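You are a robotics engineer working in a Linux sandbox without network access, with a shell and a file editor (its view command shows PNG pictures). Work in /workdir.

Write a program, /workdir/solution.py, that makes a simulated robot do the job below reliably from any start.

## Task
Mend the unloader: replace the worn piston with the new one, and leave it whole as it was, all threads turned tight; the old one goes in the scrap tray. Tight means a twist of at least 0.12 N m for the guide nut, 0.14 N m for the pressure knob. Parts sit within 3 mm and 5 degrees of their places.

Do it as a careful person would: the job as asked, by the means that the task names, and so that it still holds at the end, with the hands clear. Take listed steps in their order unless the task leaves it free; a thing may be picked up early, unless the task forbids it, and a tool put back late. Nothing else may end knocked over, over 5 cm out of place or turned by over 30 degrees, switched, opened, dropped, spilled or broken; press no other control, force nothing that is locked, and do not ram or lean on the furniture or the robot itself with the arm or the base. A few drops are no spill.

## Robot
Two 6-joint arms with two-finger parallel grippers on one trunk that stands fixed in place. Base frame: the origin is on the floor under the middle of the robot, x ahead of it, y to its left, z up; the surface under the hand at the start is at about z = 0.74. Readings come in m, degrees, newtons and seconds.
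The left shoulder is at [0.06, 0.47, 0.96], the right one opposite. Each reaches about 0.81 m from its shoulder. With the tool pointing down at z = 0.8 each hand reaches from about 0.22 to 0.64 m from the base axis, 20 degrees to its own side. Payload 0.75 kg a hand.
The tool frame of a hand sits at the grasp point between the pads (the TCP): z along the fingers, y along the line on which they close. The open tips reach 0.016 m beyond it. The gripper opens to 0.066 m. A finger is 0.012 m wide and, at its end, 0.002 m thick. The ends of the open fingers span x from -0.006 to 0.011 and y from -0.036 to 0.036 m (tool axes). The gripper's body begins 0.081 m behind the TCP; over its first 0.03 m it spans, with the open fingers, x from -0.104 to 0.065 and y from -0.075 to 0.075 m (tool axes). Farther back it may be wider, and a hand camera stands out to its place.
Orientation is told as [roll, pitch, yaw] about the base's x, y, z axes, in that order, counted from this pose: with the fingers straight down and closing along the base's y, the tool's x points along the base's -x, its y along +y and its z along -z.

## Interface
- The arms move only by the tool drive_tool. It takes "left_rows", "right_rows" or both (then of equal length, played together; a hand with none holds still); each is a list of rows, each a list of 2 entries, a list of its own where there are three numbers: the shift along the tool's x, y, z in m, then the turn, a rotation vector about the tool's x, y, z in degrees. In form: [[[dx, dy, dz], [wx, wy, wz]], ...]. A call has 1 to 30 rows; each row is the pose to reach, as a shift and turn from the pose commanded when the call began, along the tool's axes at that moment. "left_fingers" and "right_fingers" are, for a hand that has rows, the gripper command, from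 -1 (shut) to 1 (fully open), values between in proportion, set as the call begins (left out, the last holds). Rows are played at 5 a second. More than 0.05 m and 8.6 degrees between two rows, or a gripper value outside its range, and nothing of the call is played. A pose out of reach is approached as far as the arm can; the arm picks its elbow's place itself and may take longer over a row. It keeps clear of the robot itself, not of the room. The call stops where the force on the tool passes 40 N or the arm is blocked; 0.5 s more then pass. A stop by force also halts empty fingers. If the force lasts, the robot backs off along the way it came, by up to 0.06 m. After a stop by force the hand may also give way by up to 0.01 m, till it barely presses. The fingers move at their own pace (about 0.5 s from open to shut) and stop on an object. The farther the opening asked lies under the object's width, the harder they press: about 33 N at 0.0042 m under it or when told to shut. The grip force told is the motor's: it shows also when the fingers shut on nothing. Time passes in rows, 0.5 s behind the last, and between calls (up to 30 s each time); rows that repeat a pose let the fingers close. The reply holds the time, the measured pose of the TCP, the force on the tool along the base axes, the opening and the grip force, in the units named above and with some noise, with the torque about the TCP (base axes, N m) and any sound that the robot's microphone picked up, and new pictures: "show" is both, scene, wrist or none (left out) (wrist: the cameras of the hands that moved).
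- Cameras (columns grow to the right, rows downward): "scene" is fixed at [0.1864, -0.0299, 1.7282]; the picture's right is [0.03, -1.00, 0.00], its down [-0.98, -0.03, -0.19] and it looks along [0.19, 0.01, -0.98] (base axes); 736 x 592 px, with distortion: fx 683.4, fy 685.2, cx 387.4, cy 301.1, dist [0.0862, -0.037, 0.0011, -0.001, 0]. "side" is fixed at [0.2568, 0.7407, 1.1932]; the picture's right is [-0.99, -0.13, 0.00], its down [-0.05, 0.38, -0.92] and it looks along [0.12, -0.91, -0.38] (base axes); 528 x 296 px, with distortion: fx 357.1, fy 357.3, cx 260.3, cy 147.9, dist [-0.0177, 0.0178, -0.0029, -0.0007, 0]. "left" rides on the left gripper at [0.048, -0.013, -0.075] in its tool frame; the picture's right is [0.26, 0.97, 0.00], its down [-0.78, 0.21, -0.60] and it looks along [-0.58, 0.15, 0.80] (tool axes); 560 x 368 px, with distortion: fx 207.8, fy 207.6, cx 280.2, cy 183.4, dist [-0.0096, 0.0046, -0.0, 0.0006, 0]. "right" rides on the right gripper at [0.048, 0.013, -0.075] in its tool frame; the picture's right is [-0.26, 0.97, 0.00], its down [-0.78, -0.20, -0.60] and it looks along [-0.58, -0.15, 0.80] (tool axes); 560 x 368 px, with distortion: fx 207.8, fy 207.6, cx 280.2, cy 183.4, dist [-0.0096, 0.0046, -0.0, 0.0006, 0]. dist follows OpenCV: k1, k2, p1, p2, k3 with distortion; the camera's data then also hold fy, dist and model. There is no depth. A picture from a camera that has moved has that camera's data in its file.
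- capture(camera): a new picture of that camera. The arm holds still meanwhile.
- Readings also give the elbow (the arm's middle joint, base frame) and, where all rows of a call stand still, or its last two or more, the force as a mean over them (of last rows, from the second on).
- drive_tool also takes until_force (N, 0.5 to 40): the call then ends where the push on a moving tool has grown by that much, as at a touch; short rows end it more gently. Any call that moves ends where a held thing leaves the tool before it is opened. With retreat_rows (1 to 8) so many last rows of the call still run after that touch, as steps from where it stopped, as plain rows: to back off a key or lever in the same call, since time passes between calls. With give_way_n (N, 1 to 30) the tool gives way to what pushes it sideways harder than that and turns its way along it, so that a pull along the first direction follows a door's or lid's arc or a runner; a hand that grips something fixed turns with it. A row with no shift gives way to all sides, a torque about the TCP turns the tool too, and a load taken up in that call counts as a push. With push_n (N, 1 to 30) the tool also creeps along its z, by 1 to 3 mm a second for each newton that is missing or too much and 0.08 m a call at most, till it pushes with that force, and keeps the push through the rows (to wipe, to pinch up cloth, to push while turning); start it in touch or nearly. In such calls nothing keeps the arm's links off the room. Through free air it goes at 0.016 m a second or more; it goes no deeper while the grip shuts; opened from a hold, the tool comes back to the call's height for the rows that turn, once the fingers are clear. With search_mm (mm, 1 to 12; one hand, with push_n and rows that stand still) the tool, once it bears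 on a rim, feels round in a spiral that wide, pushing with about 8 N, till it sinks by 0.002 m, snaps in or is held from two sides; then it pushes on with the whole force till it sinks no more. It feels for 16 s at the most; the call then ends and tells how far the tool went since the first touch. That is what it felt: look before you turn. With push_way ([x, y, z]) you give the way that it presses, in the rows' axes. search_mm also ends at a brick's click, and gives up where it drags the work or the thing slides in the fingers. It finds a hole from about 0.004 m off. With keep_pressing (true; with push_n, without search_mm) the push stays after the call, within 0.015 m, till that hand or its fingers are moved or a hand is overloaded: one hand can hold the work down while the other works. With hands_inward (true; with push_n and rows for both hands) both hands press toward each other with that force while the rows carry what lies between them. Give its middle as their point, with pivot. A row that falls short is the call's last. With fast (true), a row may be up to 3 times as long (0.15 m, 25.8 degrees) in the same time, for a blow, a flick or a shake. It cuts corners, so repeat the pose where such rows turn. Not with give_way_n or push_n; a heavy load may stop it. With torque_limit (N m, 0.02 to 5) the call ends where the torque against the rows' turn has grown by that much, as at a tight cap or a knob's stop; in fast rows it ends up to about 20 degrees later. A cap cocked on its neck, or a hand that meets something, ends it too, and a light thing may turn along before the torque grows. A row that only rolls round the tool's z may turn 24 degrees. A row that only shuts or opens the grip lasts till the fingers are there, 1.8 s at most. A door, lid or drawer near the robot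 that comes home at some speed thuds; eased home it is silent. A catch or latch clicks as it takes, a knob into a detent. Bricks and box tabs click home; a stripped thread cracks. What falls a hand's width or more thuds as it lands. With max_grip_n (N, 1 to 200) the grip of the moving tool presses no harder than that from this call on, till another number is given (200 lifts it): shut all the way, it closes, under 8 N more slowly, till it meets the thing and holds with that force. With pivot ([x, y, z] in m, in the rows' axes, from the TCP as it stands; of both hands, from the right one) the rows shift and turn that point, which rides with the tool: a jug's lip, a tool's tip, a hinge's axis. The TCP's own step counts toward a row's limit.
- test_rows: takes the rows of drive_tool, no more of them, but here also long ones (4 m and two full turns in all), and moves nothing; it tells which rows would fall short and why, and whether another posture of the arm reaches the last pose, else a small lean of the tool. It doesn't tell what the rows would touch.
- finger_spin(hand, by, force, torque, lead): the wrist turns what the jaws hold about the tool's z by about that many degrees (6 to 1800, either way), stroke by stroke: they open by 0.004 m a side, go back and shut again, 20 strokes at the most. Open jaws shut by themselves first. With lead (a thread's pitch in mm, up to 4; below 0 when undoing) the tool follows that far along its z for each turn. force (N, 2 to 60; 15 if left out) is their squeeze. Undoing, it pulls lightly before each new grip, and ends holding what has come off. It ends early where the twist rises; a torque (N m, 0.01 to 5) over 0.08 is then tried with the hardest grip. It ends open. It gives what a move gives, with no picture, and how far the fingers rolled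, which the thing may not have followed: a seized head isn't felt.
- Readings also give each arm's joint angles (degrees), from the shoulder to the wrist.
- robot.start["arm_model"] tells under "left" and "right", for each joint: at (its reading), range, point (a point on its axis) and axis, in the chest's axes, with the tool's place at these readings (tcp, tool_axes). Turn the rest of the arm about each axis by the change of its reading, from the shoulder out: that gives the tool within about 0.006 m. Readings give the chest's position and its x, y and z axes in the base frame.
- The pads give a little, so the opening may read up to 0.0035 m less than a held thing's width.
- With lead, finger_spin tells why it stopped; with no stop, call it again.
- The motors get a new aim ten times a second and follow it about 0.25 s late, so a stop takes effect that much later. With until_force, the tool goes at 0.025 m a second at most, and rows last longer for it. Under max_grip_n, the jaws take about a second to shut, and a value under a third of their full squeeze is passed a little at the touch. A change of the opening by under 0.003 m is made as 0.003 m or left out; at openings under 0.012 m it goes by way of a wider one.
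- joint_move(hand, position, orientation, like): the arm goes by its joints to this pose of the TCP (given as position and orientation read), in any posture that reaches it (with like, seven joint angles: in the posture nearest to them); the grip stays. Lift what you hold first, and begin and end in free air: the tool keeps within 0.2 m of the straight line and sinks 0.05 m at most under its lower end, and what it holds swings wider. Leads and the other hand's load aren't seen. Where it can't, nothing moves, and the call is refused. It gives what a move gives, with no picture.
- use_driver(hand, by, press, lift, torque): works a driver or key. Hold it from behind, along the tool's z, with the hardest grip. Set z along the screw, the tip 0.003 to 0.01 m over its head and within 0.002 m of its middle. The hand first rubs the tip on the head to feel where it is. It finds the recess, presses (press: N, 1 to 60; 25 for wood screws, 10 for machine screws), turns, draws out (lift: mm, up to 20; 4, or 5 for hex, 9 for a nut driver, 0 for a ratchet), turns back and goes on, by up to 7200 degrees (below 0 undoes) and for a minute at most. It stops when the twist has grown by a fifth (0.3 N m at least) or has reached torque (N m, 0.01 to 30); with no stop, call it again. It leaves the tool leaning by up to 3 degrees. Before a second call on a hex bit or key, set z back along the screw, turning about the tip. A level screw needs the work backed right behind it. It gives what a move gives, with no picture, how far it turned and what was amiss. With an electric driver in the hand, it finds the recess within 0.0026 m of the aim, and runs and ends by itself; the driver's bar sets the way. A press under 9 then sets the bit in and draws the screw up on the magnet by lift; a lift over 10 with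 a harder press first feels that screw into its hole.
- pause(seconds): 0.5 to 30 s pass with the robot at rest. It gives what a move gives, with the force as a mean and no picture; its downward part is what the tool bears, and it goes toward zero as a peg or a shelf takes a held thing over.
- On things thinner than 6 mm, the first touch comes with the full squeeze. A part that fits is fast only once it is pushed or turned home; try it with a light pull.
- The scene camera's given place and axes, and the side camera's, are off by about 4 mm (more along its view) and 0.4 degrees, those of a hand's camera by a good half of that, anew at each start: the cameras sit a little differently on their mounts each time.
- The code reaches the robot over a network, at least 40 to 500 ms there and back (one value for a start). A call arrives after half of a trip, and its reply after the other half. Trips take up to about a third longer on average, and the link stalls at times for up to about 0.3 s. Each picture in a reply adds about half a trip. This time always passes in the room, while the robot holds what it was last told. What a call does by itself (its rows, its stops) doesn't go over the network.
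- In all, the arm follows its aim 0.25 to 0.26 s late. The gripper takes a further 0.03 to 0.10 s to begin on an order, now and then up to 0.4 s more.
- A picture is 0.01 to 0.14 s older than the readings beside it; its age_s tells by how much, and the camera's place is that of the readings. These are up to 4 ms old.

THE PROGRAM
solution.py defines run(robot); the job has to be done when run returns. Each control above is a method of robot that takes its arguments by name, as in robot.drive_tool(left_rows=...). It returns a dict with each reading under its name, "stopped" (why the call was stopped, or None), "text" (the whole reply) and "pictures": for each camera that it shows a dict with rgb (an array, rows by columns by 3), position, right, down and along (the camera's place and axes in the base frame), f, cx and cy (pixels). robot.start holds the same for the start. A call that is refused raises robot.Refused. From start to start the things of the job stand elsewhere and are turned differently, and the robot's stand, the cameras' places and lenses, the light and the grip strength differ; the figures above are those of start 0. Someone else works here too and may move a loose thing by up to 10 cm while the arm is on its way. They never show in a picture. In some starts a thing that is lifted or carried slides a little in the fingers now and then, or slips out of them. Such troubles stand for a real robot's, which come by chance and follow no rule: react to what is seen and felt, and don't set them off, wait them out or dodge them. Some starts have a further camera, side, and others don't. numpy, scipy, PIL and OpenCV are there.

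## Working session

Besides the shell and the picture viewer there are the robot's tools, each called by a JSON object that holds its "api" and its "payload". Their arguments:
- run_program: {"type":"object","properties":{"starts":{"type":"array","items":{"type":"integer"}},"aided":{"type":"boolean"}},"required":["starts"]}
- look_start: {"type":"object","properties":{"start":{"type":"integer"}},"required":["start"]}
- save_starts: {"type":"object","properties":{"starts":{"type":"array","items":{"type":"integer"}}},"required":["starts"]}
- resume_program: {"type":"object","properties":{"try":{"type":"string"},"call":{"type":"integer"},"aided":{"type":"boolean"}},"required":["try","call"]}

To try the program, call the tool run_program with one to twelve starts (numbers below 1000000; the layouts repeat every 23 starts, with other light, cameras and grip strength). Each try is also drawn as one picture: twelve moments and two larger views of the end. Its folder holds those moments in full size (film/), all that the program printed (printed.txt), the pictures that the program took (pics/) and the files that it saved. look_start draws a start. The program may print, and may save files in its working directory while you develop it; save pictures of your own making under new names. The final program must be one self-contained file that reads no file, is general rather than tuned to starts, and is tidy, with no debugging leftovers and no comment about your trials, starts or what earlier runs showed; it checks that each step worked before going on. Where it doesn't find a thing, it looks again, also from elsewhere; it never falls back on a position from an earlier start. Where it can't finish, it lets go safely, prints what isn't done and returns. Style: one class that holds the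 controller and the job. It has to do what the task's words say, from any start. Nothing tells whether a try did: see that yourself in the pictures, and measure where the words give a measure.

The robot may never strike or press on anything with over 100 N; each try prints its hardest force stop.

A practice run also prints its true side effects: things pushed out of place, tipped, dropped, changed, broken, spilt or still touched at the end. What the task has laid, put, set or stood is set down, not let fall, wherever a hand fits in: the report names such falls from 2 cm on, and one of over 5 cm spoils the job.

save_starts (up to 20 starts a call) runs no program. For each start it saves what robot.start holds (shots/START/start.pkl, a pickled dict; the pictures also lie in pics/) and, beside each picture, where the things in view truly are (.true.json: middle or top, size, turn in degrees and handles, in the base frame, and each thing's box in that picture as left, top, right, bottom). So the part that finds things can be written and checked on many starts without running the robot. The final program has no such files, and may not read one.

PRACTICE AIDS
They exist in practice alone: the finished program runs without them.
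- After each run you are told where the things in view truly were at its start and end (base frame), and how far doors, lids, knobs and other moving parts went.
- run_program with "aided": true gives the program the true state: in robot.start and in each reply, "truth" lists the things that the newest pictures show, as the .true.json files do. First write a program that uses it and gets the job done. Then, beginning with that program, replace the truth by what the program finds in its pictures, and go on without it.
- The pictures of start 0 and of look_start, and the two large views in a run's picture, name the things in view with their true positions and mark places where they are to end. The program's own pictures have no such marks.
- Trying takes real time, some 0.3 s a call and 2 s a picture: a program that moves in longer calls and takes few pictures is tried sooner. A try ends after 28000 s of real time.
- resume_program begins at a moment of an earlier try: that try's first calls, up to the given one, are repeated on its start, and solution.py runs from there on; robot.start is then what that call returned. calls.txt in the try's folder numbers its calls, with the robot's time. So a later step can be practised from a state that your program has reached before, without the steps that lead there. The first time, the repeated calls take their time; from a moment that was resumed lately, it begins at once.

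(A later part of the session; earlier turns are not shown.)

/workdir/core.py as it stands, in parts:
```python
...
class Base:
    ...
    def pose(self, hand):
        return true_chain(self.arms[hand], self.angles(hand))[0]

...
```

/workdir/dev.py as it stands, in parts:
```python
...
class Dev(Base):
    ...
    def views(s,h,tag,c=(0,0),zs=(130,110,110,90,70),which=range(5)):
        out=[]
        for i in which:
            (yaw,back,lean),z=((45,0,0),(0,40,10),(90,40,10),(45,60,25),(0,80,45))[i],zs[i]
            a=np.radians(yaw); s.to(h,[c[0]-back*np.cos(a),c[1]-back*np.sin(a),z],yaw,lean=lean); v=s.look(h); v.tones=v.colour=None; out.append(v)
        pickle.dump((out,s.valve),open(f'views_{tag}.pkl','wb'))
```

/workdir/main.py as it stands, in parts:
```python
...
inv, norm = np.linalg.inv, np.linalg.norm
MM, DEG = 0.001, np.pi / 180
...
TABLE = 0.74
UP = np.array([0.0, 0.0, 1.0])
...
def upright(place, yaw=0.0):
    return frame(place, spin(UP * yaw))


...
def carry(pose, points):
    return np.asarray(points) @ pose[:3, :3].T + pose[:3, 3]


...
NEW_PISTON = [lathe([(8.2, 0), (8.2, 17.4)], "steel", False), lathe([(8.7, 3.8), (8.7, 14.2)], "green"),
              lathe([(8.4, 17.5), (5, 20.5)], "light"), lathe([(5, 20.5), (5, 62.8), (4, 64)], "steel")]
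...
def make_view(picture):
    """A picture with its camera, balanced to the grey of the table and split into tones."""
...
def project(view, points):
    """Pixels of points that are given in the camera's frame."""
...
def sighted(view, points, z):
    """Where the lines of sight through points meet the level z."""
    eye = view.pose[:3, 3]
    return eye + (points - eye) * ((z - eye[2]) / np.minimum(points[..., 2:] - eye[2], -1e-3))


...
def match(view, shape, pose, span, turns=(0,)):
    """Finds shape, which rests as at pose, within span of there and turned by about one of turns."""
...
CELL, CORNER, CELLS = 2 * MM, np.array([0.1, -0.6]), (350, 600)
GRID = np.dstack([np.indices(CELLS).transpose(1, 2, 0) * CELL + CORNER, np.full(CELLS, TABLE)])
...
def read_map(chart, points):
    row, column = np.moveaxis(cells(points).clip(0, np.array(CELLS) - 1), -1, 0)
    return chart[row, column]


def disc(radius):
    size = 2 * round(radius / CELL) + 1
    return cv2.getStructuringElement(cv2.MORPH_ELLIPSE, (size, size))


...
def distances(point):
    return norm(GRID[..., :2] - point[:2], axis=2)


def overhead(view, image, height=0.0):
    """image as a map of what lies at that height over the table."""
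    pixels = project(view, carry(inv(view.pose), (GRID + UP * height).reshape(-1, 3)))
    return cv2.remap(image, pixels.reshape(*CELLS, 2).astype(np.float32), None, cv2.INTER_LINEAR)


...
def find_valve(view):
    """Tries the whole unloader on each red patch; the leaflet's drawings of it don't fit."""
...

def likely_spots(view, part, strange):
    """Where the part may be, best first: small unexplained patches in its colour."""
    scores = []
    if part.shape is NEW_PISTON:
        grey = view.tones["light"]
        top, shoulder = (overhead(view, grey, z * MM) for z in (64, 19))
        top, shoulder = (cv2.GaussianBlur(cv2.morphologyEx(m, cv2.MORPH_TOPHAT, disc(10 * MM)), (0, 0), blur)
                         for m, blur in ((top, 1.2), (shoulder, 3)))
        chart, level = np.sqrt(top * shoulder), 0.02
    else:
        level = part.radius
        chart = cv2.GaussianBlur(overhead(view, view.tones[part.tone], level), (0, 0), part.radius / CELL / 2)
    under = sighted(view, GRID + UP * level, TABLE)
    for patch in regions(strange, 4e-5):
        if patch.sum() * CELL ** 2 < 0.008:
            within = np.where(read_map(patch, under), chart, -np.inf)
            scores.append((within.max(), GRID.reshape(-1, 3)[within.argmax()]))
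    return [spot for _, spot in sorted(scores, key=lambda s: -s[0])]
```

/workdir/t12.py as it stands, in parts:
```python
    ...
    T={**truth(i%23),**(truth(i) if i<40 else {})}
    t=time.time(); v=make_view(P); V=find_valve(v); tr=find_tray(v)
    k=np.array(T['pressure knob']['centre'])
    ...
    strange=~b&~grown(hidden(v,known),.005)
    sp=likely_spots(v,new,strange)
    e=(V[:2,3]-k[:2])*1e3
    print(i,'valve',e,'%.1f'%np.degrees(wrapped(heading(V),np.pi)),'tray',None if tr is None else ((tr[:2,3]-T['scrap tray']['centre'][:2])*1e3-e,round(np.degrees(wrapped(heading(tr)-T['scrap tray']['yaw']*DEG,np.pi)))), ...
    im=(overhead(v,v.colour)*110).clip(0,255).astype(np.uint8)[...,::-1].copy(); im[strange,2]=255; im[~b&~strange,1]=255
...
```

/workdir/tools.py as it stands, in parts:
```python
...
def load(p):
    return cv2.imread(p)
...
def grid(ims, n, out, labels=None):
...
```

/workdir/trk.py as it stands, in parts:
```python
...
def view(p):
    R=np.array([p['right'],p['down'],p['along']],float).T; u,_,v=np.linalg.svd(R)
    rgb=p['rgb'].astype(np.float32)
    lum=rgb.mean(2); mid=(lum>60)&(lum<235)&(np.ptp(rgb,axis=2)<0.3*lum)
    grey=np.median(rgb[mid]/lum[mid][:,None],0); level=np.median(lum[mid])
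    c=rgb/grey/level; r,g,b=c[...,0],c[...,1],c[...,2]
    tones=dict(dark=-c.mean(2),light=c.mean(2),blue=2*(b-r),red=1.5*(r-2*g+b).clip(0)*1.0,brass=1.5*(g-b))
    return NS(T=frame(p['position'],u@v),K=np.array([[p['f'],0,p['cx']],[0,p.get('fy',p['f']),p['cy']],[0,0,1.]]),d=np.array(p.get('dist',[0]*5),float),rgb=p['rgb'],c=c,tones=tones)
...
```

View /workdir/v/b.jpg

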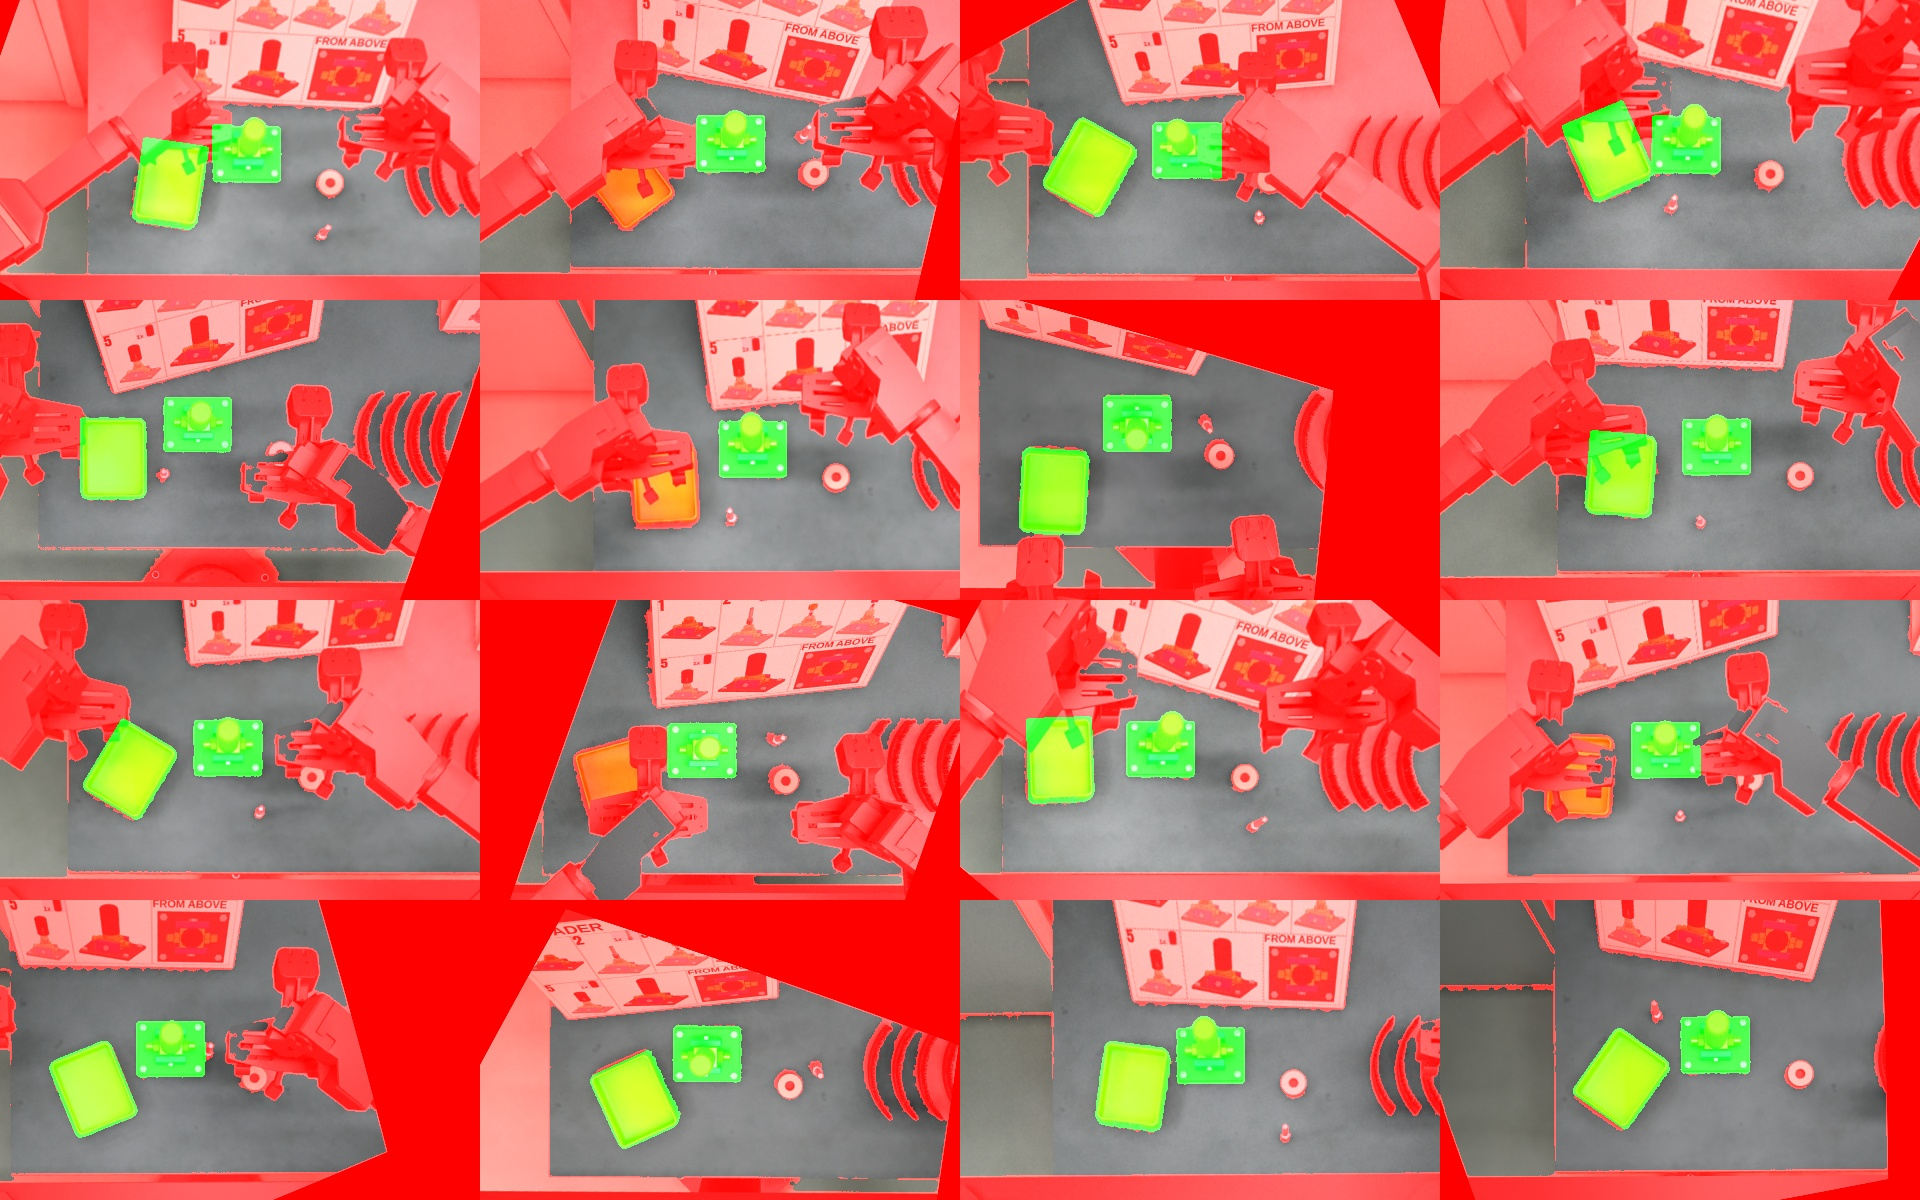

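```bash
cd /workdir && python - <<'E'
s=open('main.py').read()
a=s.index('def likely_spots')
s=s[:a]+'''def likely_spots(view, part, bare, strange):
    """Where the part may be, best first: unexplained spots in its colour, with bare table around them."""
    def blurred(chart, radius):
        return cv2.GaussianBlur(chart.astype(np.float32), (0, 0), radius / CELL)

    level = 20 * MM if part.shape is NEW_PISTON else part.radius
    chart = overhead(view, view.tones[part.tone], level)
    if part.shape is NEW_PISTON:
        top, chart = (cv2.morphologyEx(m, cv2.MORPH_TOPHAT, disc(16 * MM))
                      for m in (overhead(view, view.tones[part.tone], part.height), chart))
        chart = np.sqrt(blurred(top, 2.5 * MM) * blurred(chart, 5 * MM)) - 1.5 * blurred(chart, 16 * MM)
    else:
        chart = blurred(chart, part.radius / 2) - np.median(chart[bare])
    under = sighted(view, GRID + UP * level, TABLE)
    chart *= read_map(strange, under) * read_map(blurred(bare, part.radius + 20 * MM), under)
    spots = []
    while len(spots) < 3 and chart.max() > 0.005:
        spots.append(GRID.reshape(-1, 3)[chart.argmax()])
        chart[distances(spots[-1]) < 0.035] = 0
    return spots
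'''
open('main.py','w').write(s)
s=open('t12.py').read()
s=s.replace("'green'","'light'").replace("likely_spots(v,new,strange)","likely_spots(v,new,b,strange)").replace("V=find_valve(v)","V=C[i] if i in C else find_valve(v); C[i]=V").replace("ims=[]","ims=[]\nimport os\nC=pickle.load(open('v/C.pkl','rb')) if os.path.exists('v/C.pkl') else {}")
s=s.replace("print(i,'valve'","d=[round(1e3*norm(s[:2]-T['new piston']['centre'][:2]-e/1e3)) for s in sp]; print(i,d,end=' | ')\n    if 0: print(i,'valve'")+"pickle.dump(C,open('v/C.pkl','wb'))\n"
open('t12.py','w').write(s)
E
python t12.py; cat > t13.py <<'E'
from tools import grid,pickle,crop,glob,pic
from main import *
import main
np.set_printoptions(precision=1,suppress=True)
def redo(v):
    P=dict(rgb=v.rgb,f=v.lens[0,0],fy=v.lens[1,1],cx=v.lens[0,2],cy=v.lens[1,2],dist=v.dist,position=v.pose[:3,3],right=v.pose[:3,0],down=v.pose[:3,1],along=v.pose[:3,2])
    w=make_view(P); w.cover=v.cover; w.tool=v.tool; return w
def draw(view,f,half=45,z=4):
    im=cv2.resize(view.rgb[...,::-1],None,fx=z,fy=z,interpolation=cv2.INTER_CUBIC)
    P=project(view,carry(inv(view.pose)@f.pose,f.points))
    for p,ok in zip(P,f.good): cv2.circle(im,tuple(((p+.5)*z-.5).round().astype(int)),1,(0,255,0) if ok else (0,0,255),-1)
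    u,w=(P.mean(0)*z).astype(int); return im[max(0,w-half*z):w+half*z,max(0,u-half*z):u+half*z]
if __name__=='__main__':
  ims=[]
  for s in (49,48,54):
    o=pickle.load(open(f'runs/017_start{s}/out.pkl','rb')); p=np.array(o['truth']['new piston']['centre']); p[2]=TABLE
    for v in o['piston']:
        v=redo(v); f=match(v,NEW_PISTON,upright(p+[.008,-.011,0]),.02); g=match(v,NEW_PISTON,upright(p+[.04,.04,0]),.02)
        print(s,(f.pose[:3,3]-p)*1e3,f.count,'%.2f'%f.share,'false',g.count,'%.2f'%g.share); ims.append(draw(v,f))
  grid(ims,4,'v/a.jpg')
E
python t13.py
```

```text
0 [3, 76, 471] | 1 [1, 77, 55] | 2 [73, 0, 104] | 3 [3, 86, 201] | 4 [78, 355, 331] | 5 [3, 63, 160] | 6 [3, 181, 465] | 7 [2, 218, 213] | 8 [1, 259, 169] | 9 [1, 228, 326] | 10 [2, 99, 278] | 11 [1, 193, 343] | 12 [1, 427, 490] | 13 no valve
14 [3, 79, 148] | 15 [1, 148, 224] | 16 [120, 2, 136] | 17 [119, 273, 366] | 18 [247, 157, 132] | 19 [1, 51, 415] | 20 [3, 79, 302] | 21 [1, 366, 601] | 22 [2, 60, 212] | 23 [3, 378, 467] | 24 [91, 1, 56] | 25 [68, 389, 343] | 26 [3, 85, 172] | 27 [2, 97, 322] | 28 [1, 64, 440] | 29 [2, 198, 310] | 30 [2, 216, 280] | 31 no valve
32 [1, 227, 323] | 33 [2, 54, 113] | 34 [1, 349, 211] | 35 [1, 425, 117] | 36 [3, 351, 243] | 37 [3, 78, 367] | 38 [3, 156, 293] | 39 [118, 173, 1] | 48 [2, 71, 163] | 49 [2, 94, 277] | 54 [288, 3, 273] | 49 [-0.   0.2 -0. ] 61 0.88 false 8 0.12
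49 [-0.1  0.5  0. ] 77 0.84 false 14 0.18
49 [ 0.3  1.  -0. ] 75 0.82 false 0 0.00
49 [-0.4  0.  -0. ] 70 0.68 false 8 0.09
48 [-0.7 -0.2  0. ] 56 0.85 false 5 0.07
48 [-0.8 -0.3 -0. ] 76 0.83 false 9 0.11
48 [-0.1  0.5 -0. ] 78 0.83 false 5 0.06
48 [-0.7 -0.4 -0. ] 61 0.62 false 1 0.01
54 [-0.1  0.3 -0. ] 49 0.72 false 3 0.05
54 [-0.3  0.2 -0. ] 79 0.86 false 0 0.00
54 [-0.2  0.4 -0. ] 58 0.64 false 8 0.09
54 [-0.1  0.8 -0. ] 85 0.76 false 0 0.00
```

View /workdir/v/a.jpg

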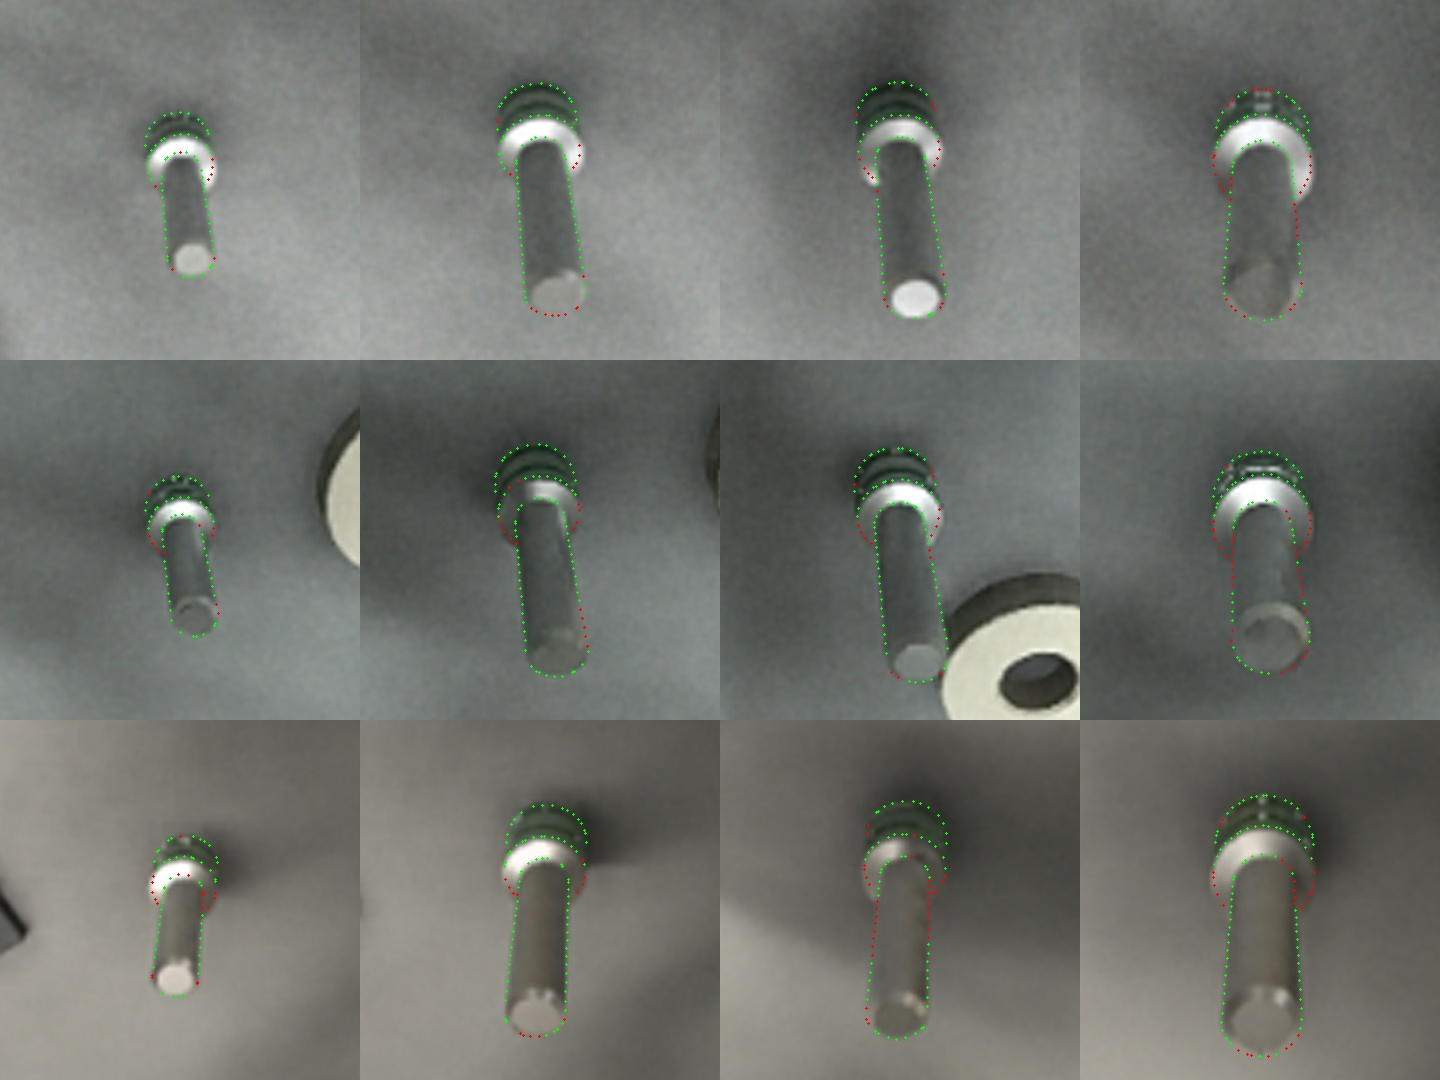

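```bash
cd /workdir && python - <<'E'
s=open('main.py').read()
a=s.index('def likely_spots')
s=s[:a]+'''def likely_spots(view, part, strange):
    """Where the part may be, best first: unexplained spots in its colour, with little else around them."""
    def blurred(chart, radius):
        return cv2.GaussianBlur(chart.astype(np.float32), (0, 0), radius / CELL)

    def standing_out(level):
        chart = cv2.morphologyEx(overhead(view, view.tones[part.tone], level), cv2.MORPH_TOPHAT, disc(3 * part.radius))
        return chart * read_map(strange, sighted(view, GRID + UP * level, TABLE))

    level = min(part.height / 2, 20 * MM)
    body = standing_out(level)
    chart = blurred(body, part.radius / 2)
    if part.shape is NEW_PISTON:
        chart = np.sqrt(chart * blurred(standing_out(part.height), 2.5 * MM)) - 1.5 * blurred(body, 16 * MM)
    chart *= read_map(blurred(~strange, part.radius + 16 * MM) ** 3, sighted(view, GRID + UP * level, TABLE))
    spots = []
    while len(spots) < 4 and chart.max() > 0.002:
        spots.append(GRID.reshape(-1, 3)[chart.argmax()])
        chart[distances(spots[-1]) < 0.035] = 0
    return spots
'''
open('main.py','w').write(s)
s=open('t12.py').read()
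s=s.replace("likely_spots(v,new,b,strange)","likely_spots(v,new,strange)")
open('t12.py','w').write(s)
E
python t12.py; python - <<'E'
import sys; sys.path.insert(0,'/workdir')
from t13 import *
V,valve=pickle.load(open('/workdir/runs/013_start0/views_new.pkl','rb'))
print(len(V))
import os
for f in ('008','010'):
    d=pickle.load(open(f'/workdir/runs/{f}_start0/views.pkl','rb')); print(f,type(d),len(d))
print(os.listdir('/workdir/runs/016_start0')); st=pickle.load(open('/workdir/runs/016_start0/state_n.pkl','rb')); print(st.keys(), st['arms']['right'].error.round(3))
E
```

```text
0 [3, 76, 170, 290] | 1 [2, 75, 53, 368] | 2 [296, 295, 76, 441] | 3 [3, 84, 294, 219] | 4 [3, 562, 78, 286] | 5 [3, 59, 378, 131] | 6 [3, 181, 454, 170] | 7 [2, 215, 282, 626] | 8 [1, 223, 134, 259] | 9 [1, 628, 329, 224] | 10 [2, 96, 404, 369] | 11 [1, 194, 198, 214] | 12 [1, 175, 505, 319] | 13 no valve
14 [2, 78, 123, 184] | 15 [1, 146, 191, 248] | 16 [2, 121, 171, 86] | 17 [1, 303, 277, 272] | 18 [2, 132, 192, 310] | 19 [3, 174, 216, 505] | 20 [3, 140, 79, 81] | 21 [1, 133, 370, 132] | 22 [2, 65, 168, 384] | 23 [59, 529, 9, 204] | 24 [2, 90, 55, 365] | 25 [302, 321, 341, 441] | 26 [3, 265, 83, 290] | 27 [2, 98, 257, 225] | 28 [1, 715, 560, 423] | 29 [2, 114, 198, 235] | 30 [2, 159, 164, 216] | 31 no valve
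32 [1, 226, 247, 220] | 33 [2, 377, 55, 361] | 34 [1, 206, 315, 399] | 35 [1, 322, 137, 510] | 36 [3, 309, 98, 378] | 37 [3, 78, 339, 477] | 38 [3, 293, 567, 157] | 39 [1, 42, 171, 559] | 48 [2, 54, 147, 303] | 49 [1, 244, 91, 289] | 54 [3, 288, 378, 292] | 3
008 <class 'tuple'> 2
010 <class 'tuple'> 2
['film', 'dev.txt', 'calls.txt', 'solution.py', 'state_p.pkl', 'printed.txt', 'state_o.pkl', 'state_n.pkl', 'pics', 'film.png']
dict_keys(['n', 'np', 'arms', 'valve', 'truth']) [-0. -0. -0.  0. -0.  0. -0. -0.  0. -0. -0. -0. -0. -0.  0.  0.  0. -0. -0. -0.  0.]
```

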